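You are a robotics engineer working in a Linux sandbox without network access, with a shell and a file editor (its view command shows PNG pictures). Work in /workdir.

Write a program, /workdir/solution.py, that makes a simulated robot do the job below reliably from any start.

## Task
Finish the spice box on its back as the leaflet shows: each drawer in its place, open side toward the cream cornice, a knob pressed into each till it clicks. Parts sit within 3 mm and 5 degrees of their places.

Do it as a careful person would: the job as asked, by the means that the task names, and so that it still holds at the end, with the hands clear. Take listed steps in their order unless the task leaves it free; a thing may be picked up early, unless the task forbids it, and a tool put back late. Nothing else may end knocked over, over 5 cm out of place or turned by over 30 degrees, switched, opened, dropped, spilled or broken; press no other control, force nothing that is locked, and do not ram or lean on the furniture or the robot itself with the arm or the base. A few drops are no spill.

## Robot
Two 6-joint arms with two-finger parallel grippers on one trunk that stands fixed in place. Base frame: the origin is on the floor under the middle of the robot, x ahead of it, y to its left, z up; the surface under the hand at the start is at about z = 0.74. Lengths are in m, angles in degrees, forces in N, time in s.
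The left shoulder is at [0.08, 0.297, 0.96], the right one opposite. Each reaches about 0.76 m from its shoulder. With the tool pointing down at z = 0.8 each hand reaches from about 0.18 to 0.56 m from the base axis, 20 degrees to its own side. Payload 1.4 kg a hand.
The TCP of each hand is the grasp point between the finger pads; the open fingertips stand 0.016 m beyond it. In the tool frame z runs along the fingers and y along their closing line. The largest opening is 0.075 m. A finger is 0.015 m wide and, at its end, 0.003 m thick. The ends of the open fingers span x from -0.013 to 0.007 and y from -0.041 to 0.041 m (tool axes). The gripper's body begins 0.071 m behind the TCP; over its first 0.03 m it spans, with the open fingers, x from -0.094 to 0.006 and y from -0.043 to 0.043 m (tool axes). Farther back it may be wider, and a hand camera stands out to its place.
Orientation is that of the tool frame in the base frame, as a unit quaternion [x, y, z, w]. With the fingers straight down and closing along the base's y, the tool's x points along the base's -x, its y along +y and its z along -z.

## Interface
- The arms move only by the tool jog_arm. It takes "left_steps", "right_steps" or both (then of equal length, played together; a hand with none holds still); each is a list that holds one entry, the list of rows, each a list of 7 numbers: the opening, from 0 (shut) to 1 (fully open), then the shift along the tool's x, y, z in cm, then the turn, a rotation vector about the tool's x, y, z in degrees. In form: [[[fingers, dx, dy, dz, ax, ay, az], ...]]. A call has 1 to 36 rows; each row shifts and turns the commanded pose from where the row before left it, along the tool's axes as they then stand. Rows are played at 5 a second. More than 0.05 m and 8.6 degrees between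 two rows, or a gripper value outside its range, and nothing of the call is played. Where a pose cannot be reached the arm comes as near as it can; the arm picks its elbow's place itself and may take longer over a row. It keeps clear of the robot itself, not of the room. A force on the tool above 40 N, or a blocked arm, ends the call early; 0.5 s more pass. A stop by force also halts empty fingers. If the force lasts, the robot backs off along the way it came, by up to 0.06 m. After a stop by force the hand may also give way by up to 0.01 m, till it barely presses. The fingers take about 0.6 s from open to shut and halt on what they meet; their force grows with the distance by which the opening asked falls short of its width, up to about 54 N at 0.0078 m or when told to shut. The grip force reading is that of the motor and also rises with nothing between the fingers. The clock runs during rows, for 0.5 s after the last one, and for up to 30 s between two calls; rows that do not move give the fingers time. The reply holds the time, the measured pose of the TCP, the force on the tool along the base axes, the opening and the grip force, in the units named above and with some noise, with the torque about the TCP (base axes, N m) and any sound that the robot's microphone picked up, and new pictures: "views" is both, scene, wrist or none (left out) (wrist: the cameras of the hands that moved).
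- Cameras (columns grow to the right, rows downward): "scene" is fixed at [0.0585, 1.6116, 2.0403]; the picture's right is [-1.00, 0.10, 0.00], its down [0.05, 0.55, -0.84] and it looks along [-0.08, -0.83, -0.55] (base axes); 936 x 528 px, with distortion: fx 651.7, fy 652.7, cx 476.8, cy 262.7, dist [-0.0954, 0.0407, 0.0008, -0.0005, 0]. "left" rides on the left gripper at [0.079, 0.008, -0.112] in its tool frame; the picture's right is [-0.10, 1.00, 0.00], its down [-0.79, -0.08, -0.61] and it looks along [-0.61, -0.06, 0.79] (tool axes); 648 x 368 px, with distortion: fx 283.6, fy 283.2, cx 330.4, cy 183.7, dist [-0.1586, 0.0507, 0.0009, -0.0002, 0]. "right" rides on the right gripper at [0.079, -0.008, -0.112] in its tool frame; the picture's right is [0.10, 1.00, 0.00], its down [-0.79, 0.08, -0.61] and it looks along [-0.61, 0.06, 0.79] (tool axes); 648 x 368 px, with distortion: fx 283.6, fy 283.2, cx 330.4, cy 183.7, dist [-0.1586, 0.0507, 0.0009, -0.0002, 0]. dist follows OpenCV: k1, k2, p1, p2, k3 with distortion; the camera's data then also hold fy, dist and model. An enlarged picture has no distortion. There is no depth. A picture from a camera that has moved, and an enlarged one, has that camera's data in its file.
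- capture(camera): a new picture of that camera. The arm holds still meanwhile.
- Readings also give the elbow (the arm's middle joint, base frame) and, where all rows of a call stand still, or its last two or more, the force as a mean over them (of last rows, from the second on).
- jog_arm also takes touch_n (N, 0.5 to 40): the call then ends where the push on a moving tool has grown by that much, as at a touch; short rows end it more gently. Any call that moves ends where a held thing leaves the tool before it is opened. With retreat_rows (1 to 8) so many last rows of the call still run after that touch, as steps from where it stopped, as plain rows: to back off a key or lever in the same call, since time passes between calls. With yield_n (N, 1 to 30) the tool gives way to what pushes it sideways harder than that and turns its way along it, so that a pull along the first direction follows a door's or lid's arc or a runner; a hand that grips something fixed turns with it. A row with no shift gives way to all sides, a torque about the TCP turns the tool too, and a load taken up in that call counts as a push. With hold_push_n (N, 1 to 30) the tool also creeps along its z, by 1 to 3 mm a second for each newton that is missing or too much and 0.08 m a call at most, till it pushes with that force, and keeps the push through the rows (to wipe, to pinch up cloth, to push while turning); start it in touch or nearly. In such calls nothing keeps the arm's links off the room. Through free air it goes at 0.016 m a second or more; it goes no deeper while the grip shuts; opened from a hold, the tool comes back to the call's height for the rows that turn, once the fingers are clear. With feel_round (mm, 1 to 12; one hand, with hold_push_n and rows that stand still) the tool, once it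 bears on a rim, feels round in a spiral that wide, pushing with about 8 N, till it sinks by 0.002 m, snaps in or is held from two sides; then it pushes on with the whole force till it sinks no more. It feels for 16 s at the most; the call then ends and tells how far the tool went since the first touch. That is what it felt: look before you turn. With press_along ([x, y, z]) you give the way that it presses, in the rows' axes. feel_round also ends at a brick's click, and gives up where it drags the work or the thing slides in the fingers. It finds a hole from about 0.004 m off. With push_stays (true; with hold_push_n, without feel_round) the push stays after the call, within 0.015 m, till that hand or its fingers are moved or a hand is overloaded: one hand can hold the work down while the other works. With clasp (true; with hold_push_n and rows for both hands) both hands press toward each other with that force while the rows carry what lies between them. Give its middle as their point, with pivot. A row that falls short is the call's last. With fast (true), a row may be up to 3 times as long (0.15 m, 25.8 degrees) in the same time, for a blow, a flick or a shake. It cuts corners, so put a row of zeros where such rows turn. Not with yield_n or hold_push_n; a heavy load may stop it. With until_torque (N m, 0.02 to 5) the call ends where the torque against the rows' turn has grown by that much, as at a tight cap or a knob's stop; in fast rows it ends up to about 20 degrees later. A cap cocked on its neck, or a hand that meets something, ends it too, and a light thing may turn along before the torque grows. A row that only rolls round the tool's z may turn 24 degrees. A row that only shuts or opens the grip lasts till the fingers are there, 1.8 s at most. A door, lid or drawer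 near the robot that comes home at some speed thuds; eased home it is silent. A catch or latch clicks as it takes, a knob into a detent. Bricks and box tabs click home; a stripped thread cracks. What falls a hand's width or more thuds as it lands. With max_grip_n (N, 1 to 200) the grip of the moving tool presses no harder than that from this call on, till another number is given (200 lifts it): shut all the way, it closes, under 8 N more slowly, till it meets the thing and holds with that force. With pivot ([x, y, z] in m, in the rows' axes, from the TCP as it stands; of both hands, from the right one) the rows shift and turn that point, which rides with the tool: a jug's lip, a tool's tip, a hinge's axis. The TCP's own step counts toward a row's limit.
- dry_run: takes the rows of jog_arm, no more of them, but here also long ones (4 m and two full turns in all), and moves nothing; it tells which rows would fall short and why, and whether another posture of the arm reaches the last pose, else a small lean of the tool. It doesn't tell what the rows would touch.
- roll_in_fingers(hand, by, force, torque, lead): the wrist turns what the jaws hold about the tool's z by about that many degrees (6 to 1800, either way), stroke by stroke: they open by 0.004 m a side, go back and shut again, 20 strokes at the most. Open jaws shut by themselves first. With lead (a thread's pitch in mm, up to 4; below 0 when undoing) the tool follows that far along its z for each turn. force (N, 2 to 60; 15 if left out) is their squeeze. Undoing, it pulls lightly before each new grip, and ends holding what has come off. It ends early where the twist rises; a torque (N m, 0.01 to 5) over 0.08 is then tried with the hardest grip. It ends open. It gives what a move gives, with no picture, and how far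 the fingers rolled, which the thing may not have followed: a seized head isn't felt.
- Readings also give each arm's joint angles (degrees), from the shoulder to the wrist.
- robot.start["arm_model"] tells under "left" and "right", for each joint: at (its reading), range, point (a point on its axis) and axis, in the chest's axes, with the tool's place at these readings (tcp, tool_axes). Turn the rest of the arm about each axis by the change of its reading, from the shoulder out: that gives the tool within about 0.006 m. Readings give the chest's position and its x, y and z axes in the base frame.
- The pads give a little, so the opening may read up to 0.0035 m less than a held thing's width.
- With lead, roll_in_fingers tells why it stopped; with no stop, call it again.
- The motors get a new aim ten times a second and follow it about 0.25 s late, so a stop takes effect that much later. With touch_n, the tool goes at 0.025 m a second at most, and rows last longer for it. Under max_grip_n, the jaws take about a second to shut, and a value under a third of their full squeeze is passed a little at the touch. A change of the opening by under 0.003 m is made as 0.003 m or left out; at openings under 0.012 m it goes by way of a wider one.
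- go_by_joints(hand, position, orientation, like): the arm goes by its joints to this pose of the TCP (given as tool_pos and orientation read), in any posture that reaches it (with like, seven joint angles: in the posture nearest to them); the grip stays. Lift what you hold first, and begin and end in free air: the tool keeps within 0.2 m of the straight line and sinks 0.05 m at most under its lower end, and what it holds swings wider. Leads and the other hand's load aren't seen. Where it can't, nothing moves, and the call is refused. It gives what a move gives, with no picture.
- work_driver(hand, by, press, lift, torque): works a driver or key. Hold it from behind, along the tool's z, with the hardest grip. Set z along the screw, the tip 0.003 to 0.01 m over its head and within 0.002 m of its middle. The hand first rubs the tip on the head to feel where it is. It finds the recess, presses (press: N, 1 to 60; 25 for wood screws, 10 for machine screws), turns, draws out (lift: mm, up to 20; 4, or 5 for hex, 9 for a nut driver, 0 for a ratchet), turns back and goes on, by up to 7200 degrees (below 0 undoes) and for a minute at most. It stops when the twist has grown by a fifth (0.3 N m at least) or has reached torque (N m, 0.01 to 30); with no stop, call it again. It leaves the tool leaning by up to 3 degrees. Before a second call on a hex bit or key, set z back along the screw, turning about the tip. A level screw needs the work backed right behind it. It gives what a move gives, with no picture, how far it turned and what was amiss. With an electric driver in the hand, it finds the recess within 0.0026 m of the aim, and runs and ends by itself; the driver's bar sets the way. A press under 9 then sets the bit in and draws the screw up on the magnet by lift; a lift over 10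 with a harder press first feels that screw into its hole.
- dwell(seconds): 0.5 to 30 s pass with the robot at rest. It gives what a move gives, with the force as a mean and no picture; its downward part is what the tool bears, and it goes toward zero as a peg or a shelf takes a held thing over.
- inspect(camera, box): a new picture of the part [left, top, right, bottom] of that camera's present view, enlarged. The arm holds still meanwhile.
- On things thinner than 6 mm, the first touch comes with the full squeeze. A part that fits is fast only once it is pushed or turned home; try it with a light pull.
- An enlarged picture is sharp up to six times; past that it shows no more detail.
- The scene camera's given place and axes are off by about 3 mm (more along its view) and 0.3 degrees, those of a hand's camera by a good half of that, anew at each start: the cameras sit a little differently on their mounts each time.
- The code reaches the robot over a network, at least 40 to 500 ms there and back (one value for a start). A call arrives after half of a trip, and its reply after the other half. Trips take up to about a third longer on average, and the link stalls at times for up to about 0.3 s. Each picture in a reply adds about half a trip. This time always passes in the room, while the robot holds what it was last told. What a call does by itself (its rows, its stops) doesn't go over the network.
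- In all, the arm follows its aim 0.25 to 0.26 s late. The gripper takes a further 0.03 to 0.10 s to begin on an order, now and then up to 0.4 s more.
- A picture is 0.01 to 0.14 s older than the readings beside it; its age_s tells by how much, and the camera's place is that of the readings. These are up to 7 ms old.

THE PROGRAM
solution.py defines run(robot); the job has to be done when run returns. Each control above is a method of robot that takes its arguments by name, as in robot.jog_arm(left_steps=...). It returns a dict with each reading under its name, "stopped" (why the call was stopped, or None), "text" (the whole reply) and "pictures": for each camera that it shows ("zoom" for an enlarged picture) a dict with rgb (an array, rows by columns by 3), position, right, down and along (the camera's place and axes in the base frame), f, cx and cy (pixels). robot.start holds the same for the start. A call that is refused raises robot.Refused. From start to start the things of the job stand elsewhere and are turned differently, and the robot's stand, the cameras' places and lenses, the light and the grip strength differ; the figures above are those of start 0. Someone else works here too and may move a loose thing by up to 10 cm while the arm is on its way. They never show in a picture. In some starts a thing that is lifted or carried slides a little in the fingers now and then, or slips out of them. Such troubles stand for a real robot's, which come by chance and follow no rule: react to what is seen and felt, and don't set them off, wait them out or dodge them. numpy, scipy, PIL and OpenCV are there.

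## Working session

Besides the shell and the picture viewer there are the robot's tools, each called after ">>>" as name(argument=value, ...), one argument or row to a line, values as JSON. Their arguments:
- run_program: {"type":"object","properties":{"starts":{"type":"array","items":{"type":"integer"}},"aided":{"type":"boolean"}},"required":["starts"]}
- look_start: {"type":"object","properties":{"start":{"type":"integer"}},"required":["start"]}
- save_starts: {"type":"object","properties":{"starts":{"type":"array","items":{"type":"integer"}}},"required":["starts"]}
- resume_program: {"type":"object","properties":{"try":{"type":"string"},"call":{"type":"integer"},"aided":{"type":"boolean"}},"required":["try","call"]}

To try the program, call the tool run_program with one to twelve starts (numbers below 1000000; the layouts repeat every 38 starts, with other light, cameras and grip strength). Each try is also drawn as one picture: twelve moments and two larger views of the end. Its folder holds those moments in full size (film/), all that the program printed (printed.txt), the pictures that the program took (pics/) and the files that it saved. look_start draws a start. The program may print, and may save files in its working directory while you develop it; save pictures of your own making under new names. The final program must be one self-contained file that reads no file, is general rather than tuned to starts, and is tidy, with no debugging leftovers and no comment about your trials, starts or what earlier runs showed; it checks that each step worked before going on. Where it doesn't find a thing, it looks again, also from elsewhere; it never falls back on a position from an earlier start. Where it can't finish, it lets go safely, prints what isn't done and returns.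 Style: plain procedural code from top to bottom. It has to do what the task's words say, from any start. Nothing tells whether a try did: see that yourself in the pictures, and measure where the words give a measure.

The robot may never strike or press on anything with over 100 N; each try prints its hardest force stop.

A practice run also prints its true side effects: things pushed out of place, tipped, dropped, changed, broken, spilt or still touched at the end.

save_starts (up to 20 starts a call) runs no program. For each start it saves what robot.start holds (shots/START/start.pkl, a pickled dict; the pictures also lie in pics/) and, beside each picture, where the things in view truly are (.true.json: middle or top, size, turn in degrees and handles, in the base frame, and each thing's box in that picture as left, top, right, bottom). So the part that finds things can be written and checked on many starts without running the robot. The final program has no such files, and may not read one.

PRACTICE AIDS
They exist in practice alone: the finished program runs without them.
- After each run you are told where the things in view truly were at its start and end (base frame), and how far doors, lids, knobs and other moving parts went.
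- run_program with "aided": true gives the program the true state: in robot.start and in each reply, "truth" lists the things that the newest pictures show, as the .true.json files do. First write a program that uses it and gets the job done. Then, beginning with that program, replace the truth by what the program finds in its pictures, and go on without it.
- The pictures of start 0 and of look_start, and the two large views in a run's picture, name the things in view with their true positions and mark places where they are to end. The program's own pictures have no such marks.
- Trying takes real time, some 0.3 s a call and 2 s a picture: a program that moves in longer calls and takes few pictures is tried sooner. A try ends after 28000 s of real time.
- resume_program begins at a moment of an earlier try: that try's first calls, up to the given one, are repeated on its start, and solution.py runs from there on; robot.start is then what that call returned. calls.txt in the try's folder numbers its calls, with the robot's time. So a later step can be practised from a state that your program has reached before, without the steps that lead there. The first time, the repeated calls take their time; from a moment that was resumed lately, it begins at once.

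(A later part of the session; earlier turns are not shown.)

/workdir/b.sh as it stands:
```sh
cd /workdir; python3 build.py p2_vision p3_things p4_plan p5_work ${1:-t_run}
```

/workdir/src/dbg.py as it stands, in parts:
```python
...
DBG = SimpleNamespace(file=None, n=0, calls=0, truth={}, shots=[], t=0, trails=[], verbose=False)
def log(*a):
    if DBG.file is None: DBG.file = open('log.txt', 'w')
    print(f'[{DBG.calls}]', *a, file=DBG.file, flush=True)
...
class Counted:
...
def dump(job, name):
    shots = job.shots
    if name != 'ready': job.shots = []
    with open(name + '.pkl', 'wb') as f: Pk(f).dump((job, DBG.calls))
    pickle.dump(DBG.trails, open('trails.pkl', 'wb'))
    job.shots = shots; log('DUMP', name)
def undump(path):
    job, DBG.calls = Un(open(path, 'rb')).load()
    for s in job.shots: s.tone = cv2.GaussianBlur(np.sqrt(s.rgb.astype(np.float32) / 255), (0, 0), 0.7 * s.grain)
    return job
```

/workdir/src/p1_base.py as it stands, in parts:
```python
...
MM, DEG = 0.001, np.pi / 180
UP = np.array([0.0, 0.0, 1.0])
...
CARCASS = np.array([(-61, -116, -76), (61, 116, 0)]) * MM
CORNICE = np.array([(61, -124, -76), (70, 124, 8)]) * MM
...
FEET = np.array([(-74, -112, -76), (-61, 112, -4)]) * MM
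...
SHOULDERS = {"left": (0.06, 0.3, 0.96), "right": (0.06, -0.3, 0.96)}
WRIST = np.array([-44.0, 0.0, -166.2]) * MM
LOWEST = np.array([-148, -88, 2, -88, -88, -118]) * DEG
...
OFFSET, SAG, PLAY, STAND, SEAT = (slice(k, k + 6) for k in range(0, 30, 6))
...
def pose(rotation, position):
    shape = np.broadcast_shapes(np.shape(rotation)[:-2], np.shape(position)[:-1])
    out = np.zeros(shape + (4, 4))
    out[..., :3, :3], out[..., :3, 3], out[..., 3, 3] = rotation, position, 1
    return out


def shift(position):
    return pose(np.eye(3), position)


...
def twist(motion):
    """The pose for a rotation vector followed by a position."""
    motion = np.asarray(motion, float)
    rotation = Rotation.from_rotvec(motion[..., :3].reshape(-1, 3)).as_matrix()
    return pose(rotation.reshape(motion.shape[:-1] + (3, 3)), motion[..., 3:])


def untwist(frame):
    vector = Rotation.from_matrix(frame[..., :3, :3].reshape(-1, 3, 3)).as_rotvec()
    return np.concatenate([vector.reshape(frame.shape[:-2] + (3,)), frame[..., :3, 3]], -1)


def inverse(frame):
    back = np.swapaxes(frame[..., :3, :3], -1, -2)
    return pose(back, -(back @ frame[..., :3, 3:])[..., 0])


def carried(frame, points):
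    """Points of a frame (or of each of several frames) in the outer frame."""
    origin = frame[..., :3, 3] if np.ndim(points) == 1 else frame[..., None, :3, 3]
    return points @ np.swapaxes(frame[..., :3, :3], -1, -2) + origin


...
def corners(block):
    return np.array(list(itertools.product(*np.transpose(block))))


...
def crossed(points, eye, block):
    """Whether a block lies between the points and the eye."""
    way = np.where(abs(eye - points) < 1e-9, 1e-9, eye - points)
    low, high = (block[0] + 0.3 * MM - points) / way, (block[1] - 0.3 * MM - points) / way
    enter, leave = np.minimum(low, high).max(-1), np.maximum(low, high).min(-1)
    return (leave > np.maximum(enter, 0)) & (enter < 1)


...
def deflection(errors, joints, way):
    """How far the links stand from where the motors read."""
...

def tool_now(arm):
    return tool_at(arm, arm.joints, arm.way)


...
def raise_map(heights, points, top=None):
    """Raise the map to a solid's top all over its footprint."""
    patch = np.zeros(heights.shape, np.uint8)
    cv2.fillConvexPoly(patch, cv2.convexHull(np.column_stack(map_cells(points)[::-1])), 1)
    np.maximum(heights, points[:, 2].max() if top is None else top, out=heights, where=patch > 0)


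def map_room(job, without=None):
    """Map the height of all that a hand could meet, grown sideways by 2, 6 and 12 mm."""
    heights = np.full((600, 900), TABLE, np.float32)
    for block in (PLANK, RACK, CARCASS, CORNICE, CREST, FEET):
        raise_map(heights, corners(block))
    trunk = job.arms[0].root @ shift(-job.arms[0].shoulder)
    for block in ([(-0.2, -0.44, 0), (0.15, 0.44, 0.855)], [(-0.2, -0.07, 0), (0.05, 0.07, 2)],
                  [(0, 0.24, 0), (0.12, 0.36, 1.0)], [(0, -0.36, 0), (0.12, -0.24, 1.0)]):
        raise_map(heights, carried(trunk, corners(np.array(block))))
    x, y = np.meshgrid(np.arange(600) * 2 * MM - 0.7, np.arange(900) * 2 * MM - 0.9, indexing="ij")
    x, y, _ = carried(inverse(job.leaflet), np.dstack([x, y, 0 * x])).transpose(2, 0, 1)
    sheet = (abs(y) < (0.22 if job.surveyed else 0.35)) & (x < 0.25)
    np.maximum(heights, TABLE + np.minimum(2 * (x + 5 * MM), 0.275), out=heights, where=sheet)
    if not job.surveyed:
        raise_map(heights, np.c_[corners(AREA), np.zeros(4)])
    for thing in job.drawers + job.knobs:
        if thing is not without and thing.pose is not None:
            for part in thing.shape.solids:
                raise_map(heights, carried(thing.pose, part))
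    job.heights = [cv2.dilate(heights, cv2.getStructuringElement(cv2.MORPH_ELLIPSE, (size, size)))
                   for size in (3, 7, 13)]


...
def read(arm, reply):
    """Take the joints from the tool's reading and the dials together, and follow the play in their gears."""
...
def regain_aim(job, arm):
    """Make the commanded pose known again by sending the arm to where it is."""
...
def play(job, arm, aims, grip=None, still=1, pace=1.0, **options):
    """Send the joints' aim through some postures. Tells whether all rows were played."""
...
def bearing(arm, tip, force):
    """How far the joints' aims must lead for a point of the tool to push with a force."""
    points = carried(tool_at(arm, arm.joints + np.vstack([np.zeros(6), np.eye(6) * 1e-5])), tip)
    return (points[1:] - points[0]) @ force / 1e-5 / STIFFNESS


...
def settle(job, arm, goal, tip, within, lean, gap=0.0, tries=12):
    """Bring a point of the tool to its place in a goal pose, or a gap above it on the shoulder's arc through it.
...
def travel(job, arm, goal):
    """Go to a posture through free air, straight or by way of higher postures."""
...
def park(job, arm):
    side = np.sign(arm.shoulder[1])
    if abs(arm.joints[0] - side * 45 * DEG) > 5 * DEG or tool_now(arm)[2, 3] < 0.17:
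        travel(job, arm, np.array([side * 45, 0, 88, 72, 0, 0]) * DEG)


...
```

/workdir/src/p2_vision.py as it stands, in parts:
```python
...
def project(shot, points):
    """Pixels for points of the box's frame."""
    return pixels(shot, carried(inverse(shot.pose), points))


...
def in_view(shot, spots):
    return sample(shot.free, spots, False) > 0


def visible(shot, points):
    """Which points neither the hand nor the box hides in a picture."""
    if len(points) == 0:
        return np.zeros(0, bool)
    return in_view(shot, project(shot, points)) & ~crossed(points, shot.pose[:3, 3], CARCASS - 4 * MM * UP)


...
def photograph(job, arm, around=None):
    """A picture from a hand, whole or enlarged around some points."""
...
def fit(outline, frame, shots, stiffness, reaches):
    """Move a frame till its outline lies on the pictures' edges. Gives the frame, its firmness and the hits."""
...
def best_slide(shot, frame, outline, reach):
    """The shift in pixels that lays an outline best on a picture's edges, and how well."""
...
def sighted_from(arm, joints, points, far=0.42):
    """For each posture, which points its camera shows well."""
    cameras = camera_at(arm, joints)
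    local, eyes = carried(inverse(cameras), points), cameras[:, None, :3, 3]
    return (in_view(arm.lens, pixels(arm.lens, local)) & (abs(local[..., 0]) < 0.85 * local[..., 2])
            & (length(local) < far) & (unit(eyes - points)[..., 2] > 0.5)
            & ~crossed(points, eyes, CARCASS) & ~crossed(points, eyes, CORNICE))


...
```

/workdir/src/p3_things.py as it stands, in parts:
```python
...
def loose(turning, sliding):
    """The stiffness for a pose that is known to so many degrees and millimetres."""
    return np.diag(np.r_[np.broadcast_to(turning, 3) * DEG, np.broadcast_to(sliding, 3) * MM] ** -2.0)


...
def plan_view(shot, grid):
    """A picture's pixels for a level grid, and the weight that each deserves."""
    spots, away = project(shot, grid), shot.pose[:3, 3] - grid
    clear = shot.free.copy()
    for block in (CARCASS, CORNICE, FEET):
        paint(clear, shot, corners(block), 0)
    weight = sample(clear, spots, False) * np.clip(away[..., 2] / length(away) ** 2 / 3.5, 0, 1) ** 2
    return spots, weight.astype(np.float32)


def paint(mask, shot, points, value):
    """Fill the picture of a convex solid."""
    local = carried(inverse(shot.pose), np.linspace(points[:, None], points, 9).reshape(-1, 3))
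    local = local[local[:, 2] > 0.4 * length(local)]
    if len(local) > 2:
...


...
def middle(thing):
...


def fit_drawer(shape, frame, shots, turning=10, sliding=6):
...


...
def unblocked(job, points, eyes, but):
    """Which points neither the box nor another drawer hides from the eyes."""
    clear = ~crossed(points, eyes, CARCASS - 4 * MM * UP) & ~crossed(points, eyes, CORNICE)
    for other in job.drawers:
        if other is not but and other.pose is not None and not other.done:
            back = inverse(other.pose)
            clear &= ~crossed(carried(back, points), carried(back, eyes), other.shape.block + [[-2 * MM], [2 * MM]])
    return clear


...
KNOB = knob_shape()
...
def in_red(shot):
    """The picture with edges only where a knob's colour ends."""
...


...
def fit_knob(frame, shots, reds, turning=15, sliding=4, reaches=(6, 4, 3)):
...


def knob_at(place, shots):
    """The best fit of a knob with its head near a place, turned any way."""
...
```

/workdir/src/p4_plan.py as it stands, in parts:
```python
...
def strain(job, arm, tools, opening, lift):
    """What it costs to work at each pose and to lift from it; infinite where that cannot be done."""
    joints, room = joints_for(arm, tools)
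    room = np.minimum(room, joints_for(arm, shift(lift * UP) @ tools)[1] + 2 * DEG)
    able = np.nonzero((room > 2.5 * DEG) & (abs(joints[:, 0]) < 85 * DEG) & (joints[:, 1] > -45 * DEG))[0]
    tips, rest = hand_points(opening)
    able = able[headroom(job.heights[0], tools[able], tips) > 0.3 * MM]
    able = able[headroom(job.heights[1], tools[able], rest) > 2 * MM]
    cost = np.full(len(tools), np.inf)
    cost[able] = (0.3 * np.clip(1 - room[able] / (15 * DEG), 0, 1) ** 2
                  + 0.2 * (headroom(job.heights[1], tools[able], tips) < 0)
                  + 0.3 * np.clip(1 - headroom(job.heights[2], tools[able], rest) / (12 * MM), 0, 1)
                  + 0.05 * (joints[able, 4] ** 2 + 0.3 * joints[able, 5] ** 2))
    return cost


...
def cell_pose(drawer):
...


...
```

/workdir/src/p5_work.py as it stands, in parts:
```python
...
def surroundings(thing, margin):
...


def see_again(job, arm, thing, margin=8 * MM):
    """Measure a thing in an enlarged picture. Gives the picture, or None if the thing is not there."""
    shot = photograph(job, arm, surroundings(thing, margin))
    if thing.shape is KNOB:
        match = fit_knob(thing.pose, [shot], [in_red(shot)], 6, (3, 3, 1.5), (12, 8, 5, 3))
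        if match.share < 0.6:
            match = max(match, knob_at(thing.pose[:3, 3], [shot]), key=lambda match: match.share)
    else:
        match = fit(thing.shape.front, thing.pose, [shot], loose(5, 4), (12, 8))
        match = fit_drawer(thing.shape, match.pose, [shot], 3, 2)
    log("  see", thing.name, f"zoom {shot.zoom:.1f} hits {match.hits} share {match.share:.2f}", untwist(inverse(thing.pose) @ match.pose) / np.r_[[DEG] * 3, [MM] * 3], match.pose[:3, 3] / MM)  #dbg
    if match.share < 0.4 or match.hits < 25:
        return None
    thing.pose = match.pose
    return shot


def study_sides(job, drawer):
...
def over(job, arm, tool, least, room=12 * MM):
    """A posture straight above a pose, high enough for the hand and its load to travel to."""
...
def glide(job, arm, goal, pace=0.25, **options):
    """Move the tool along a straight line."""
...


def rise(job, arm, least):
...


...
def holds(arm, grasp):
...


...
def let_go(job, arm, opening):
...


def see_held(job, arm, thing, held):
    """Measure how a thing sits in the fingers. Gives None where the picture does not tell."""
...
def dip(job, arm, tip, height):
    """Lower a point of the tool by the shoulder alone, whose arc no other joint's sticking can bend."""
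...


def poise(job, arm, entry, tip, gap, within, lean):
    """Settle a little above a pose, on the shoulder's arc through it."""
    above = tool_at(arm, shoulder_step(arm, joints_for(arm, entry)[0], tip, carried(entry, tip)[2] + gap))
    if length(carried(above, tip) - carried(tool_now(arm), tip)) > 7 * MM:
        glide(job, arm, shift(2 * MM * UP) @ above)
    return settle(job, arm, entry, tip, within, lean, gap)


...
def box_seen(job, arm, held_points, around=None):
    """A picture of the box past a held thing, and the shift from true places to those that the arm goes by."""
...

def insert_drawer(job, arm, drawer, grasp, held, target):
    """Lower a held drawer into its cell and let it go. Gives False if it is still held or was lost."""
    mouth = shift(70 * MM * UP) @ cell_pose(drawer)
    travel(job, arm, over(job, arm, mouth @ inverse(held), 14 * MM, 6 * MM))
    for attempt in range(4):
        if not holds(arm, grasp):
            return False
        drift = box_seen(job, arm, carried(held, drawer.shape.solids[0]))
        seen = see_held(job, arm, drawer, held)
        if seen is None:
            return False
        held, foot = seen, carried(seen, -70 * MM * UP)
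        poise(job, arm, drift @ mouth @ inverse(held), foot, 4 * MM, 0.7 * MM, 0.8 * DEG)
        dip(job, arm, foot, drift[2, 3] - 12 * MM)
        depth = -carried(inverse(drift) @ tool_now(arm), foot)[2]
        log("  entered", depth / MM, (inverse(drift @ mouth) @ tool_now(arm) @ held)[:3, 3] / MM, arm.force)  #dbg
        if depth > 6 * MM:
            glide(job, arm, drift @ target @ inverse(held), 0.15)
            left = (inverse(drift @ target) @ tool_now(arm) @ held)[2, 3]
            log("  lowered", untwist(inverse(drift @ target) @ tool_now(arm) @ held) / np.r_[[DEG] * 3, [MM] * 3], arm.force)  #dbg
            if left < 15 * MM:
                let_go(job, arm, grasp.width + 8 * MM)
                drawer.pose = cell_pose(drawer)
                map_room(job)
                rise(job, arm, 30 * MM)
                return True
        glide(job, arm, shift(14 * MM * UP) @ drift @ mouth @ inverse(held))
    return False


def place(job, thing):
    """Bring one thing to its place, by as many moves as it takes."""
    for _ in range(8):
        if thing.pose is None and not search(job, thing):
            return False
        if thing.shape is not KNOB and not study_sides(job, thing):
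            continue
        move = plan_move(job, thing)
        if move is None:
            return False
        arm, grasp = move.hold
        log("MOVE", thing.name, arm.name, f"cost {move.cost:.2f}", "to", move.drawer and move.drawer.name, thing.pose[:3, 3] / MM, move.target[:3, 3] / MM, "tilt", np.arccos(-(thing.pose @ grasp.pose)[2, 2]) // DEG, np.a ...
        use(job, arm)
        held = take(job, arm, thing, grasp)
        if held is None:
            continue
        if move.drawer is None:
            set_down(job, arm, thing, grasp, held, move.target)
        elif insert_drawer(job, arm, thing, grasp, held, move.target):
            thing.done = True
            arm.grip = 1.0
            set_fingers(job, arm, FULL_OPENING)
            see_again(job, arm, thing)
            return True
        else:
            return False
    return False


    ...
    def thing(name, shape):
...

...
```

```bash
cd /workdir/src && python3 - <<'EOF'
def sub(path, pairs):
    s=open(path).read()
    for a,b in pairs:
        assert s.count(a)==1, (path, a, s.count(a))
        s=s.replace(a,b)
    open(path,'w').write(s)
sub('p1_base.py', [
('''WRIST = np.array''','''BEAM = np.array([(-0.2, -0.44, 0.76), (0.15, 0.44, 0.855)])
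WRIST = np.array'''),
('''def tool_now(arm):''','''def trunk(arm):
    """The robot's base frame."""
    return arm.root @ twist(arm.errors[STAND]) @ shift(-arm.shoulder)


def tool_now(arm):'''),
('''    trunk = job.arms[0].root @ shift(-job.arms[0].shoulder)
    for block in ([(-0.2, -0.44, 0), (0.15, 0.44, 0.855)], [(-0.2, -0.07, 0), (0.05, 0.07, 2)],
                  [(0, 0.24, 0), (0.12, 0.36, 1.0)], [(0, -0.36, 0), (0.12, -0.24, 1.0)]):
        raise_map(heights, carried(trunk, corners(np.array(block))))
''','''    for block in (BEAM, [(-0.2, -0.07, 0), (0.05, 0.07, 2)], [(0, 0.24, 0), (0.12, 0.36, 1.0)],
                  [(0, -0.36, 0), (0.12, -0.24, 1.0)]):
        raise_map(heights, carried(trunk(job.arms[0]), corners(np.array(block))))
'''),
])
sub('p2_vision.py', [
('''def visible(shot, points):
    """Which points neither the hand nor the box hides in a picture."""
    if len(points) == 0:
        return np.zeros(0, bool)
    return in_view(shot, project(shot, points)) & ~crossed(points, shot.pose[:3, 3], CARCASS - 4 * MM * UP)
''','''def in_the_open(arm, points, eyes):
    """Which points neither the box nor the robot's beam hides from the eyes."""
    back = inverse(trunk(arm))
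    return ~crossed(points, eyes, CARCASS - 4 * MM * UP) & ~crossed(carried(back, points), carried(back, eyes), BEAM)


def visible(shot, points):
    if len(points) == 0:
        return np.zeros(0, bool)
    return in_view(shot, project(shot, points)) & in_the_open(shot.arm, points, shot.pose[:3, 3])
'''),
('''            & ~crossed(points, eyes, CARCASS) & ~crossed(points, eyes, CORNICE))''',
 '''            & in_the_open(arm, points, eyes) & ~crossed(points, eyes, CORNICE))'''),
])
sub('p3_things.py', [
('''    for block in (CARCASS, CORNICE, FEET):
        paint(clear, shot, corners(block), 0)
''','''    for solid in (corners(CARCASS), corners(CORNICE), corners(FEET), carried(trunk(shot.arm), corners(BEAM))):
        paint(clear, shot, solid, 0)
'''),
('''    clear = ~crossed(points, eyes, CARCASS - 4 * MM * UP) & ~crossed(points, eyes, CORNICE)
''','''    clear = in_the_open(job.arms[0], points, eyes) & ~crossed(points, eyes, CORNICE)
'''),
])
sub('p4_plan.py', [
('''                  + 0.05 * (joints''','''                  + 0.4 * np.clip(1 - joints[able, 2] / (65 * DEG), 0, 1)
                  + 0.05 * (joints'''),
])
s=open('p5_work.py').read()
a=s.index('def insert_drawer'); b=s.index('def place(')
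s=s[:a]+'''def leaning(toe, way, aside, height, tilt):
    """A drawer's pose over its cell, leaning toward a lower corner that stands aside from the cell's; mm and degrees."""
    lean = twist(np.r_[np.cross(UP, way) * tilt * DEG, 0, 0, 0])
    return shift(toe * (1, 1, 0) + (aside * way + height * UP) * MM) @ lean @ shift(-toe)


def insert_drawer(job, arm, drawer, grasp, held, target):
    """Dip one corner of a held drawer into its cell, push it into the cell's corner, right it and lower it."""
    ways = np.array([(1, 1, 0), (1, -1, 0), (-1, 1, 0), (-1, -1, 0)])
    toes = drawer.shape.block[1] * ways - 70 * MM * UP
    tried = np.zeros(4)
    travel(job, arm, over(job, arm, shift(70 * MM * UP) @ cell_pose(drawer) @ inverse(held), 14 * MM, 6 * MM))
    for _ in range(4):
        if not holds(arm, grasp):
            return False
        drift = box_seen(job, arm, carried(held, drawer.shape.solids[0]))
        held = see_held(job, arm, drawer, held)
        if held is None:
            return False
        cell, hand = drift @ cell_pose(drawer), inverse(held)
        entries = cell @ np.array([leaning(toe, way, -3, 0, 6) for toe, way in zip(toes, ways)]) @ hand
        best = (strain(job, arm, entries, grasp.opening, 8 * MM) + tried + job.random.uniform(0, 0.1, 4)).argmin()
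        toe, way, tip = toes[best], ways[best], carried(held, toes[best])
        tried[best] += 0.5
        glide(job, arm, shift(10 * MM * UP) @ entries[best])
        poise(job, arm, entries[best], tip, 6 * MM, 1.5 * MM, DEG, 5)
        dip(job, arm, tip, cell[2, 3] - 7 * MM)
        push = bearing(arm, tip, 1.7 * way - UP)
        if play(job, arm, arm.aim + push, pace=0.1, still=2):
            for height in (-8, -18):
                glide(job, arm, cell @ leaning(toe, way, 0, height, 0) @ hand, 0.1, push=push)
        depth = -carried(inverse(cell) @ tool_now(arm) @ held, toes)[:, 2].max()
        log("  entered", way, depth / MM, (carried(inverse(cell) @ tool_now(arm), tip) - toe) / MM, arm.force)  #dbg
        if depth > 8 * MM and holds(arm, grasp):
            glide(job, arm, drift @ target @ hand, 0.15, push=0 * push)
            log("  lowered", untwist(inverse(drift @ target) @ tool_now(arm) @ held) / np.r_[[DEG] * 3, [MM] * 3], arm.force)  #dbg
            if (inverse(cell) @ tool_now(arm) @ held)[2, 3] < 42 * MM:
                let_go(job, arm, grasp.width + 8 * MM)
                drawer.pose = cell_pose(drawer)
                map_room(job)
                rise(job, arm, 30 * MM)
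                return True
        play(job, arm, arm.joints)
        glide(job, arm, shift(86 * MM * UP) @ cell @ hand)
    return False


'''+s[b:]
s=s.replace('''def poise(job, arm, entry, tip, gap, within, lean):''','''def poise(job, arm, entry, tip, gap, within, lean, tries):''')
s=s.replace('''    return settle(job, arm, entry, tip, within, lean, gap)''','''    return settle(job, arm, entry, tip, within, lean, gap, tries)''')
s=s.replace('''    shot = photograph(job, arm, surroundings(thing, margin))
    if thing.shape is KNOB:
        match = fit_knob(thing.pose, [shot], [in_red(shot)], 6, (3, 3, 1.5), (12, 8, 5, 3))
        if match.share < 0.6:
            match = max(match, knob_at(thing.pose[:3, 3], [shot]), key=lambda match: match.share)
    else:
        match = fit(thing.shape.front, thing.pose, [shot], loose(5, 4), (12, 8))
        match = fit_drawer(thing.shape, match.pose, [shot], 3, 2)
''','''    shot = photograph(job, arm, surroundings(thing, margin))
    keyed = in_red(shot) if thing.shape is KNOB else shot
    local = carried(inverse(shot.pose), middle(thing))
    slide = best_slide(keyed, thing.pose, thing.shape.outline, 9 * MM / local[2] * shot.focus[0] / shot.grain)[0]
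    matches = []
    for start in (thing.pose, shift(shot.pose[:3, :2] @ slide * local[2] / shot.focus[0]) @ thing.pose):
        if thing.shape is KNOB:
            matches.append(fit_knob(start, [shot], [keyed], 6, (3, 3, 1.5), (12, 8, 5, 3)))
        else:
            start = fit(thing.shape.front, start, [shot], loose(5, 4), (12, 8)).pose
            matches.append(fit_drawer(thing.shape, start, [shot], 3, 2))
    if thing.shape is KNOB and max(match.share for match in matches) < 0.6:
        matches.append(knob_at(thing.pose[:3, 3], [shot]))
    match = max(matches, key=lambda match: match.share + 0.05 * (match is matches[0]))
''')
open('p5_work.py','w').write(s)
EOF
cat > t_res.py <<'EOF'


def run(robot):
    robot = Counted(robot)
    job = undump('/workdir/runs/009_start1/ready.pkl')
    job.robot = robot
    for arm in job.arms:
        read(arm, robot.start); regain_aim(job, arm)
    for drawer in job.drawers:
        ok = place(job, drawer)
        dump(job, drawer.name)
        log('RESULT', drawer.name, ok)
        if not ok: break
    park(job, job.active)
    dump(job, 'drawers')
    print(DBG.calls, DBG.t)
EOF
cd /workdir && bash b.sh t_run
```

```text
1661 lines
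```

>>> run_program(
  starts=[1],
)

```text
start 1: the program ran to its end; ended at 754 s after 287 calls; force stops 0; side effects: none; picture: runs/021_start1/film.png
truly, at the start (base frame, m): blue spice drawer middle [0.531, -0.234, 0.784], turned 167.0 degrees; teal spice drawer middle [0.362, 0.311, 0.784], turned 46.0 degrees; green spice drawer middle [0.314, -0.371, 0.784], turned 21.0 degrees; yellow spice drawer middle [0.259, 0.282, 0.784], turned -35.0 degrees; purple spice drawer middle [0.489, -0.326, 0.784], turned -114.0 degrees; orange spice drawer middle [0.453, 0.161, 0.784], turned 91.0 degrees; cream spice drawer middle [0.469, 0.349, 0.784], turned -62.0 degrees; wooden peg knob middle [0.349, 0.138, 0.758], turned 32.0 degrees; wooden peg knob middle [0.363, -0.226, 0.758], turned 53.0 degrees; wooden peg knob middle [0.222, -0.117, 0.758], turned 152.0 degrees; wooden peg knob middle [0.58, 0.081, 0.749], turned -117.0 degrees; wooden peg knob middle [0.237, -0.061, 0.758], turned -151.0 degrees; wooden peg knob middle [0.26, -0.257, 0.758], turned -178.0 degrees; wooden peg knob middle [0.426, -0.393, 0.758], turned 82.0 degrees; spice box middle [0.428, -0.028, 0.791], turned -90.0 degrees; spice box work board middle [0.385, -0.028, 0.75], turned -90.0 degrees
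truly, at the end (base frame, m): blue spice drawer middle [0.441, 0.055, 0.79], turned -90.0 degrees; teal spice drawer middle [0.442, 0.0, 0.79], turned -90.0 degrees; green spice drawer middle [0.442, -0.055, 0.79], turned -90.0 degrees; yellow spice drawer middle [0.442, -0.11, 0.79], turned -90.0 degrees; purple spice drawer middle [0.387, 0.046, 0.79], turned -90.0 degrees; orange spice drawer middle [0.387, -0.028, 0.79], turned -90.0 degrees; cream spice drawer middle [0.387, -0.101, 0.79], turned -90.0 degrees; wooden peg knob middle [0.363, -0.226, 0.758], turned 53.0 degrees; wooden peg knob middle [0.222, -0.117, 0.758], turned 152.0 degrees; wooden peg knob middle [0.58, 0.081, 0.749], turned -117.0 degrees; wooden peg knob middle [0.237, -0.06, 0.758], turned -151.0 degrees; wooden peg knob middle [0.26, -0.257, 0.758], turned -178.0 degrees; wooden peg knob middle [0.426, -0.393, 0.758], turned 82.0 degrees
287 754.1
```

```bash
cd /workdir && grep -v "anchor\|spot" runs/021_start1/log.txt | cut -c1-190
```

```text
[5]   find_box left [(508, 0.91), (514, 0.89), (251, 0.46), (501, 0.91), (238, 0.56), (267, 0.49)]
[40]   find_box right [(513, 0.87), (329, 0.84), (515, 0.87), (196, 0.36), (506, 0.86), (154, 0.26)]
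[68]   leaflet 0.06431690160778986 [  0.     0.   336.   249.57 -64.   -85.  ]
[68]   found yellow 0.68 [-156.43  310.26  -40.4 ] tint [0.03 0.67]
[68]   found orange 0.65 [ 38.76 188.72 -40.8 ] tint [ 0.2  -0.01]
[68]   found green 0.62 [-101.4  -343.43  -40.68] tint [-0.33 -0.07]
[68]   found blue 0.59 [ 115.4  -205.39  -40.32] tint [-0.32 -0.6 ]
[68]   found purple 0.58 [  73.9  -296.79  -40.4 ] tint [ 0.28 -0.54]
[68]   found teal 0.49 [-53.03 339.9  -41.02] tint [-1.   -0.37]
[68]   found cream 0.49 [ 54.22 377.17 -39.46] tint [-0.15 -0.14]
[68] DUMP ready
[70]   see blue zoom 1.8 hits 116 share 0.75 [ 1.01 -0.85  0.65 -1.65  0.73 -2.11] [ 116.72 -204.1    -7.43]
[70]   sides blue [ 1.14 -0.38 -1.   -2.81]
[70] MOVE blue right cost 1.46 to blue [ 116.72 -204.1    -7.43] [27.5 82.5 25. ] tilt 36.0 35.0 True
[72]   see blue zoom 1.7 hits 83 share 0.72 [-0.81  0.73  0.13  1.55  1.04  0.89] [ 117.39 -205.83   -6.51]
[75]   settle 2 [ 0.05 -0.15 -0.14  0.01 -1.4  -0.7 ]
[81]   settle 5 [-0.04  0.11  0.04 -0.05 -0.2  -0.92]
[82]   take True 45.1 [-0.03 -0.15  0.08 -0.69  0.21 -0.84]
[86]   see blue zoom 1.6 hits 73 share 0.83 [-0.06 -0.4   0.15 -0.45 -1.15  0.86] [25.31 81.03 91.27]
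[88]   settle 1 [ 0.48 -0.82 -0.28  0.79 -0.39  1.52]
[92]   entered [-1 -1  0] 18.12937728567119 [-1.69 -1.64 51.87] [1.7 1.2 3. ]
[93]   lowered [-0.    0.21 -0.   -0.56  0.07  3.19] [-0.5 -0.5  1.8]
[97]   see blue zoom 1.8 hits 47 share 0.73 [-0.46  0.13  0.17 -0.56 -3.71  3.18] [26.94 78.79  3.18]
[97] DUMP blue
[97] RESULT blue True
[100]   see teal zoom 1.9 hits 105 share 0.76 [-0.56  0.12 -0.29  0.64 -1.1   1.04] [-51.75 339.37  -4.99]
[100]   sides teal [ 0.8  -1.18  0.   -0.8 ]
[102]   see teal zoom 2.1 hits 112 share 0.72 [ 0.05 -0.05  0.16 -0.69  1.4   0.66] [-52.21 337.88  -4.33]
[102]   sides teal [ 1.6  -1.18  0.   -1.6 ]
[102] MOVE teal left cost 1.34 to teal [-52.21 337.88  -4.33] [27.5 27.5 25. ] tilt 12.0 11.0 True
[104]   see teal zoom 1.5 hits 84 share 0.72 [ 0.5  -0.3  -0.6   0.89 -2.88 -1.62] [-50.88 340.59  -5.95]
[106]   settle 1 [-0.1  -0.37  0.1   1.06  0.27  0.7 ]
[108]   settle 1 [-0.03 -0.07 -0.1   0.55  0.51 -0.69]
[109]   take True 45.1 [-0.1   0.03 -0.08  0.45  0.   -1.07]
[113]   see teal zoom 1.9 hits 64 share 0.67 [-0.08  0.13 -0.04 -0.41  0.11  0.53] [26.18 26.88 93.68]
[119]   settle 5 [-0.48 -0.73 -0.4  -0.55 -0.12  0.92]
[123]   entered [-1  1  0] 19.829183076143252 [-3.31  2.34 50.17] [ 1.6 -2.1  2.8]
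[124]   lowered [-0.03  0.27  0.09  0.43  0.97  2.42] [1.  0.6 2.4]
[128]   see teal zoom 2.3 hits 49 share 0.77 [-0.68 -0.19  0.23  0.89  1.21  1.93] [28.39 28.71  1.93]
[128] DUMP teal
[128] RESULT teal True
[128] MOVE green right cost 1.51 to green [-101.46 -343.31   -5.68] [ 27.5 -27.5  25. ] tilt 13.0 13.0 True
[131]   see green zoom 2.1 hits 82 share 0.70 [ 0.24 -0.15  0.45  0.98 -0.13 -0.86] [-101.68 -342.35   -6.55]
[132]   settle 0 [-0.08  0.06  0.25  0.17  0.28  0.36]
[133]   settle 0 [ 0.11 -0.06  0.11  0.    1.    0.1 ]
[134]   take True 45.1 [ 0.04  0.1   0.17  0.29 -0.92  0.4 ]
[138]   see green zoom 2.3 hits 57 share 0.58 [ 0.15  1.94 -0.79  0.26  0.2   1.69] [ 26.34 -28.25  93.36]
[144]   settle 5 [ 0.17 -0.22  0.06 -1.23 -0.18 -0.12]
[148]   entered [ 1 -1  0] 18.114258007877375 [-0.08 -3.83 51.67] [-2.1  1.5  3. ]
[149]   lowered [ 0.51  0.73 -0.34 -1.41 -0.18  5.42] [0.3 0.4 4.1]
[153]   see green zoom 3.3 hits 49 share 0.75 [-0.64 -0.09  0.1   0.34  1.49  2.68] [ 27.84 -26.01   2.68]
[153] DUMP green
[153] RESULT green True
[156]   see yellow zoom 1.8 hits 103 share 0.74 [-0.28 -0.2  -0.73  1.82 -0.52 -0.14] [-154.99  311.57   -5.55]
[156]   sides yellow [ 0.8  -0.8  -1.28 -0.79]
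[156] MOVE yellow left cost 2.21 to None [-154.99  311.57   -5.55] [-150.    276.92   -6.  ] tilt 13.0 13.0 True
[158]   see yellow zoom 1.8 hits 79 share 0.68 [ 2.44 -1.08  0.64 -1.5  -0.46 -2.63] [-155.45  310.07   -8.18]
[159]   settle 0 [-0.06 -0.32 -0.69  0.13 -1.21  0.42]
[161]   settle 1 [ 0.   -0.33 -0.15  0.07 -0.25 -0.69]
[162]   take True 45.3 [ 0.22  0.25 -0.08  0.33  0.24 -1.  ]
[165]   see yellow zoom 1.8 hits 76 share 0.78 [-1.61  0.87 -0.51 -0.56 -0.3   0.95] [-148.11  277.12   18.6 ]
[168]   settle 2 [ 0.21  0.23 -0.35 -1.38 -0.25 -1.22]
[171] MOVE yellow right cost 1.19 to yellow [-152.62  278.35   -6.83] [ 27.5 -82.5  20. ] tilt 35.0 35.0 True
[174]   see yellow zoom 1.5 hits 78 share 0.69 [-1.25  0.41 -0.57  1.46 -0.21  0.05] [-151.97  279.68   -6.79]
[178]   settle 3 [-0.24  0.02  0.11 -0.    0.61 -1.68]
[180]   settle 1 [ 0.01 -0.04 -0.11  0.16  0.28 -0.89]
[181]   take True 45.0 [-0.1  -0.03 -0.05 -0.57  0.1  -1.2 ]
[185]   see yellow zoom 1.6 hits 59 share 0.67 [ 0.42 -0.2   0.12 -0.54  0.2   1.24] [ 28.17 -83.97  93.69]
[189]   settle 3 [ 0.57 -0.62  0.03  0.09  0.28 -2.51]
[193]   entered [1 1 0] 18.255684624333064 [ 1.09  2.28 51.74] [-2.7 -0.2  2.3]
[194]   lowered [-0.17  0.03  0.06  0.15  0.7  -1.02] [-0.5  1.2  1.6]
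[198]   see yellow zoom 1.7 hits 46 share 0.74 [-0.12 -0.64 -0.25 -1.44  0.79  0.4 ] [ 26.06 -81.71   0.4 ]
[198] DUMP yellow
[198] RESULT yellow True
[200]   see purple zoom 2.3 hits 139 share 0.80 [-0.25 -0.26 -0.41  2.21 -2.42 -0.6 ] [  74.96 -300.08   -6.01]
[200]   sides purple [ 0.   -2.69]
[202]   see purple zoom 1.6 hits 124 share 0.71 [-0.3   0.12  0.45 -2.52  2.07  0.14] [  73.53 -297.15   -5.88]
[202]   sides purple [ 0.18 -2.69]
[202] MOVE purple right cost 1.15 to purple [  73.53 -297.15   -5.88] [-27.5   73.33  20.  ] tilt 11.0 11.0 True
[204]   see purple zoom 1.5 hits 102 share 0.81 [-0.33 -0.16 -0.41  1.21 -1.03 -1.09] [  74.21 -298.59   -6.97]
[205]   settle 0 [-0.26 -0.01  0.2   0.09 -0.31 -0.09]
[212]   settle 6 [-0.    0.21 -0.03  0.65  0.03 -1.3 ]
[213]   take True 45.1 [ 0.25 -0.11 -0.06 -0.03  0.34 -1.58]
[217]   see purple zoom 1.6 hits 78 share 0.77 [ 0.    0.05 -0.08  0.01  0.85  1.29] [-29.05  73.69  84.48]
[220]   settle 2 [ 0.57 -0.81  0.1  -0.6   0.56 -1.68]
[224]   entered [-1 -1  0] 16.53064586940568 [-2.93 -2.77 53.47] [1.  2.2 2.8]
[225]   lowered [ 0.13  0.19 -0.09 -0.92 -0.08  3.96] [ 0.  -0.2  1. ]
[229]   see purple zoom 2.0 hits 61 share 0.84 [ 1.72 -0.4  -0.01 -0.13 -0.02  0.06] [-27.63  73.31   0.06]
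[229] DUMP purple
[229] RESULT purple True
[229] MOVE orange left cost 1.18 to orange [ 38.3  188.77  -5.8 ] [-27.5   0.   20. ] tilt 11.0 11.0 True
[232]   see orange zoom 1.8 hits 101 share 0.78 [-0.54 -0.6   0.66 -1.28 -0.95 -0.99] [ 39.59 189.73  -6.78]
[237]   settle 4 [ 0.23  0.47 -0.11 -1.02  0.14 -2.63]
[243]   settle 5 [ 0.06  0.1  -0.01  0.11  0.13 -0.91]
[244]   take True 45.1 [ 0.05  0.06  0.02 -0.25  0.45 -1.22]
[248]   see orange zoom 1.6 hits 82 share 0.81 [ 0.94  0.1  -0.17 -0.22 -0.36  0.54] [-25.65   1.25  81.32]
[251]   settle 2 [-0.84 -0.49  0.06 -0.88 -0.78 -0.22]
[255]   entered [-1  1  0] 15.357884184868151 [-3.78  1.03 54.56] [ 1.2 -1.   2. ]
[256]   lowered [-0.14 -0.03 -0.26 -0.25 -0.23  2.83] [ 0.8 -0.6  1.9]
[260]   see orange zoom 2.0 hits 56 share 0.79 [-1.93 -0.3   0.42 -0.82 -0.2  -2.04] [-28.32  -0.2   -2.04]
[260] DUMP orange
[260] RESULT orange True
[262]   see cream zoom 1.8 hits 119 share 0.70 [-0.57  0.81 -1.12  0.48 -1.19 -0.54] [ 54.86 375.61  -5.01]
[262]   sides cream [ 0.67 -0.74]
[262] MOVE cream left cost 1.15 to cream [ 54.86 375.61  -5.01] [-27.5  -73.33  20.  ] tilt 23.0 23.0 True
[264]   see cream zoom 1.4 hits 101 share 0.80 [ 0.02  0.3   0.14  0.66  0.78 -1.65] [ 55.1  376.62  -6.66]
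[265]   settle 0 [ 0.15  0.07 -0.06  0.96 -0.56 -0.77]
[269]   settle 3 [-0.08  0.06 -0.17  0.66 -0.56 -0.66]
[270]   take True 45.1 [-0.22  0.03 -0.09  0.11 -0.03 -1.41]
[274]   see cream zoom 1.5 hits 78 share 0.79 [ 0.19 -0.64  0.19 -0.3   0.16  1.23] [-32.46 -73.1   85.05]
[277]   settle 2 [-0.84 -0.32  0.11 -0.3   0.78  0.99]
[281]   entered [-1  1  0] 17.162338306632545 [-3.72  0.67 52.84] [ 0.1 -1.   2.1]
[282]   lowered [ 0.1  -0.04 -0.19 -0.87 -0.31  1.47] [-0.7 -0.2  1.8]
[286]   see cream zoom 1.8 hits 59 share 0.81 [-1.18 -0.09  0.06 -1.06  0.11 -0.63] [-28.56 -73.22  -0.63]
[286] DUMP cream
[286] RESULT cream True
[287] DUMP drawers
```

View /workdir/runs/021_start1/film.png

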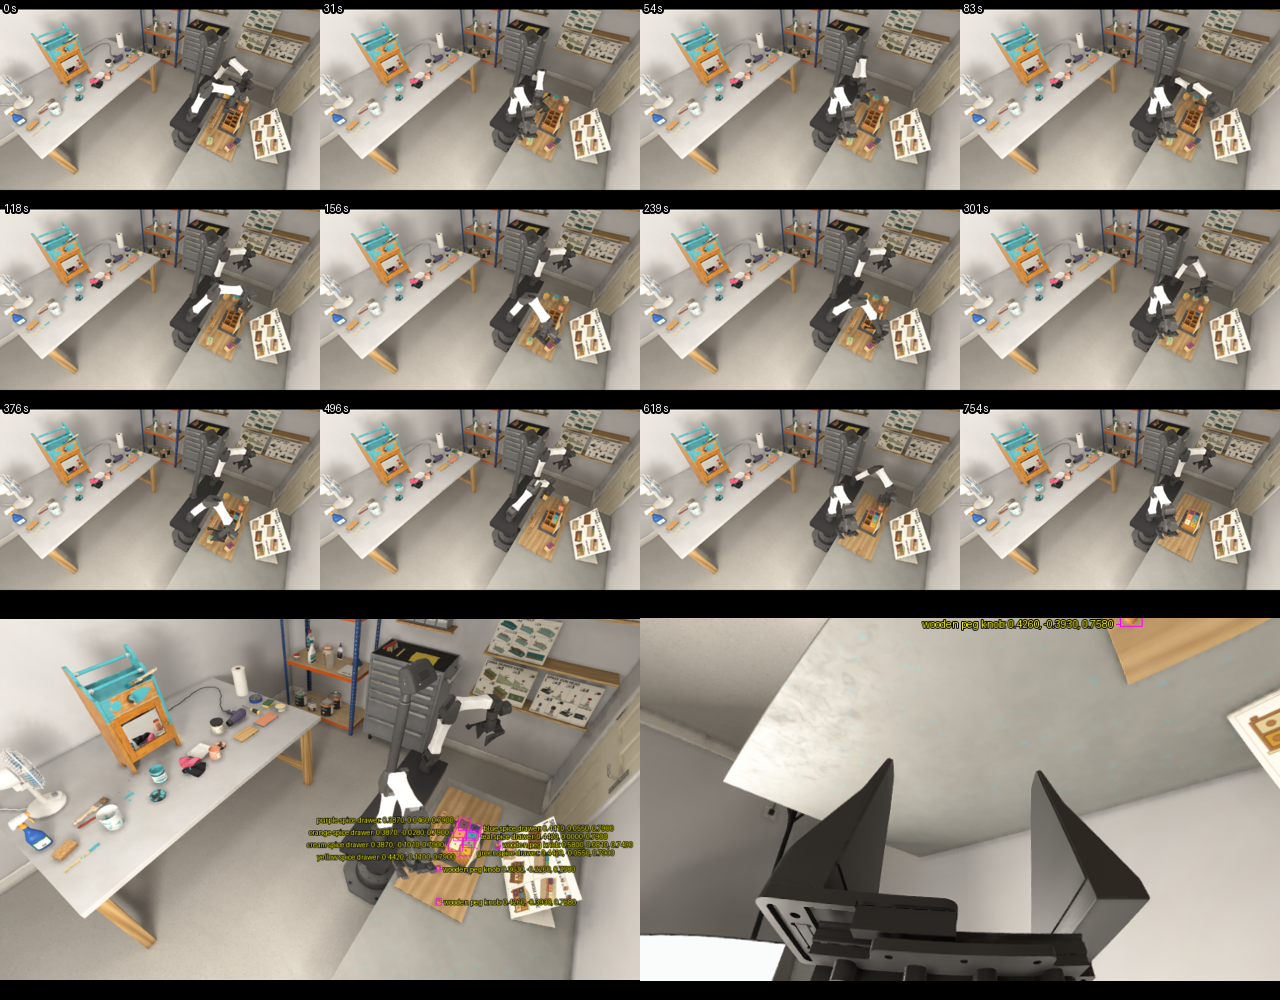

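```bash
cd /workdir && tail -5 runs/021_start1/calls.txt; cd dev; cat > trl.py <<'EOF'
from show import *
import sys
T=sum([pickle.load(open(f'../runs/{r}/trails.pkl','rb')) for r in sys.argv[1:]],[])
J=np.array([t[1] for t in T]); D=np.array([t[2] for t in T]); TR=np.array([t[3] for t in T]); P=np.array([t[4] for t in T]); arm=np.array([t[0]=='right' for t in T])
e=np.zeros(30); e[SAG]=1
L=deflection(e,J,0)
for k in range(6):
  for a in (0,1):
    for s in (-1,1):
        m=(D[:,k]*s>DEG)&(arm==a)
        if m.sum()<4: continue
        X=np.c_[np.ones(m.sum()),L[m,k]-L[m,k].mean(),P[m]>0.5]; y=TR[m,k]/DEG
        c=np.linalg.lstsq(X,y,rcond=None)[0]
        print(k,a,s,m.sum(),'mean %.2f sd %.2f'%(y.mean(),y.std()),'load %.1f..%.1f'%(L[m,k].min(),L[m,k].max()),c,'res %.2f'%(y-X@c).std())
EOF
python3 trl.py 021_start1
```

```text
283 742.8 s jog_arm
284 745.3 s jog_arm
285 746.9 s jog_arm
286 747.2 s inspect
287 754.1 s jog_arm
0 0 -1 8 mean -0.14 sd 0.26 load 0.0..0.0 [-0.59  0.    0.51] res 0.20
0 1 -1 5 mean -0.09 sd 0.23 load 0.0..0.0 [-0.48  0.    0.49] res 0.12
0 1 1 11 mean 0.18 sd 0.17 load 0.0..0.0 [ 0.24  0.   -0.07] res 0.17
1 0 -1 10 mean -1.81 sd 0.42 load 5.6..10.6 [-1.81 -0.2  -0.02] res 0.17
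1 0 1 21 mean 1.22 sd 0.28 load 5.2..11.5 [ 1.26  0.08 -0.07] res 0.22
1 1 -1 12 mean -1.72 sd 0.48 load 4.2..12.6 [-1.71 -0.19 -0.05] res 0.23
1 1 1 18 mean 1.27 sd 0.29 load 4.7..12.6 [ 1.4   0.1  -0.22] res 0.14
2 0 -1 14 mean -1.13 sd 0.31 load 3.9..5.8 [-1.11 -0.24 -0.04] res 0.27
2 0 1 10 mean 0.67 sd 0.34 load 3.2..6.0 [ 0.83  0.19 -0.39] res 0.18
2 1 -1 16 mean -1.28 sd 0.26 load 4.2..6.0 [-1.27  0.09 -0.02] res 0.25
2 1 1 11 mean 0.68 sd 0.29 load 4.1..6.0 [ 0.75  0.46 -0.11] res 0.18
3 0 -1 19 mean -1.35 sd 0.27 load -0.5..0.8 [-1.42 -0.4   0.17] res 0.21
3 0 1 13 mean 1.26 sd 0.25 load -0.3..0.6 [ 1.34 -0.16 -0.18] res 0.22
3 1 -1 18 mean -1.33 sd 0.28 load -0.4..0.8 [-1.37 -0.22  0.08] res 0.26
3 1 1 14 mean 1.30 sd 0.31 load -0.4..0.8 [1.24 0.11 0.18] res 0.30
4 0 -1 5 mean -1.29 sd 0.12 load -0.0..0.3 [-0.64 -0.73 -0.64] res 0.08
4 0 1 7 mean 1.19 sd 0.09 load -0.3..0.1 [ 1.2  -0.3  -0.01] res 0.07
4 1 -1 10 mean -0.92 sd 0.13 load -0.1..0.4 [-0.82  0.67 -0.14] res 0.10
4 1 1 8 mean 0.98 sd 0.21 load -0.4..0.1 [ 1.07 -0.35 -0.15] res 0.20
5 0 -1 8 mean -1.06 sd 0.23 load 0.0..0.0 [-0.96  0.   -0.14] res 0.22
5 0 1 6 mean 1.11 sd 0.18 load 0.0..0.0 [0.55 0.   0.55] res 0.18
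5 1 -1 10 mean -0.82 sd 0.17 load 0.0..0.0 [-1.1  0.   0.3] res 0.14
5 1 1 6 mean 0.91 sd 0.27 load 0.0..0.0 [0.45 0.   0.45] res 0.27
```

```bash
cd /workdir/runs && ls -l --time-style=full-iso 005_*/solution.py 005_*/film.png 008_*/solution.py 008_*/film.png 009*/solution.py 009*/film.png 020*/solution.py 020*/film.png 021*/solution.py 021*/film.png 021*/*.pkl | awk '{print $7,$9}'; ls -l --time-style=full-iso 021*/s | awk '{print $7,$9}' | cut -c1-8,19- | paste -sd' ' | head -c 3000; for r in 005_* 008_* 009* ; do tail -1 $r/calls.txt; done; du -sh /workdir/runs; df -h /workdir | tail -1
```

```text
00:00:00.000000000 005_start1/film.png
14:23:57.595694225 005_start1/solution.py
00:00:00.000000000 005_start19/film.png
14:23:58.129892102 005_start19/solution.py
00:00:00.000000000 005_start8/film.png
14:23:56.261866801 005_start8/solution.py
00:00:00.000000000 008_start0/film.png
15:02:09.643999892 008_start0/solution.py
00:00:00.000000000 008_start13/film.png
15:02:08.533122936 008_start13/solution.py
00:00:00.000000000 008_start5/film.png
15:02:09.571623553 008_start5/solution.py
00:00:00.000000000 009_start1/film.png
15:20:09.637823475 009_start1/solution.py
00:00:00.000000000 020_start1/film.png
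16:51:45.261587519 020_start1/solution.py
17:09:20.049667671 021_start1/blue.pkl
17:20:00.617638904 021_start1/cream.pkl
17:20:07.753638584 021_start1/drawers.pkl
00:00:00.000000000 021_start1/film.png
17:12:35.017658916 021_start1/green.pkl
17:18:27.433643089 021_start1/orange.pkl
17:16:47.917647558 021_start1/purple.pkl
17:07:08.277673589 021_start1/ready.pkl
17:03:54.874048734 021_start1/solution.py
17:11:04.893662963 021_start1/teal.pkl
17:20:07.757638584 021_start1/trails.pkl
17:15:10.745651922 021_start1/yellow.pkl
  17:04:04 0005.pkl 17:04:10 0007.pkl 17:04:16 0009.pkl 17:04:21 0011.pkl 17:04:27 0013.pkl 17:04:31 0015.pkl 17:04:37 0017.pkl 17:04:41 0019.pkl 17:04:45 0021.pkl 17:04:51 0023.pkl 17:04:56 0025.pkl 17:05:00 0027.pkl 17:05:04 0029.pkl 17:05:08 0031.pkl 17:05:12 0033.pkl 17:05:16 0035.pkl 17:05:21 0037.pkl 17:05:30 0040.pkl 17:05:38 0042.pkl 17:05:42 0044.pkl 17:05:48 0046.pkl 17:05:52 0048.pkl 17:05:56 0050.pkl 17:06:01 0052.pkl 17:06:06 0054.pkl 17:06:10 0056.pkl 17:06:16 0058.pkl 17:06:22 0060.pkl 17:06:26 0062.pkl 17:06:30 0064.pkl 17:06:34 0066.pkl 17:06:39 0068.pkl 17:07:31 0070.pkl 17:07:38 0072.pkl 17:08:33 0085.pkl 17:08:35 0086.pkl 17:09:19 0097.pkl 17:09:31 0100.pkl 17:09:34 0102.pkl 17:09:40 0104.pkl 17:10:08 0112.pkl 17:10:10 0113.pkl 17:11:04 0128.pkl 17:11:13 0131.pkl 17:11:36 0137.pkl 17:11:37 0138.pkl 17:12:34 0153.pkl 17:12:44 0156.pkl 17:12:49 0158.pkl 17:13:10 0165.pkl 17:13:43 0174.pkl 17:14:15 0184.pkl 17:14:17 0185.pkl 17:15:10 0198.pkl 17:15:15 0200.pkl 17:15:22 0202.pkl 17:15:26 0204.pkl 17:16:02 0216.pkl 17:16:04 0217.pkl 17:16:47 0229.pkl 17:16:58 0232.pkl 17:17:38 0247.pkl 17:17:40 0248.pkl 17:18:27 0260.pkl 17:18:32 0262.pkl 17:18:37 0264.pkl 17:19:11 0273.pkl 17:19:13 0274.pkl 17:20:00 0286.pkl
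62 214.0 s jog_arm
62 199.3 s jog_arm
62 202.4 s jog_arm
76 144.8 s capture
76 160.4 s capture
76 145.0 s capture
142 285.9 s jog_arm
819M	/workdir/runs
/dev/vda        252G  2.3G   79G   3% /
```

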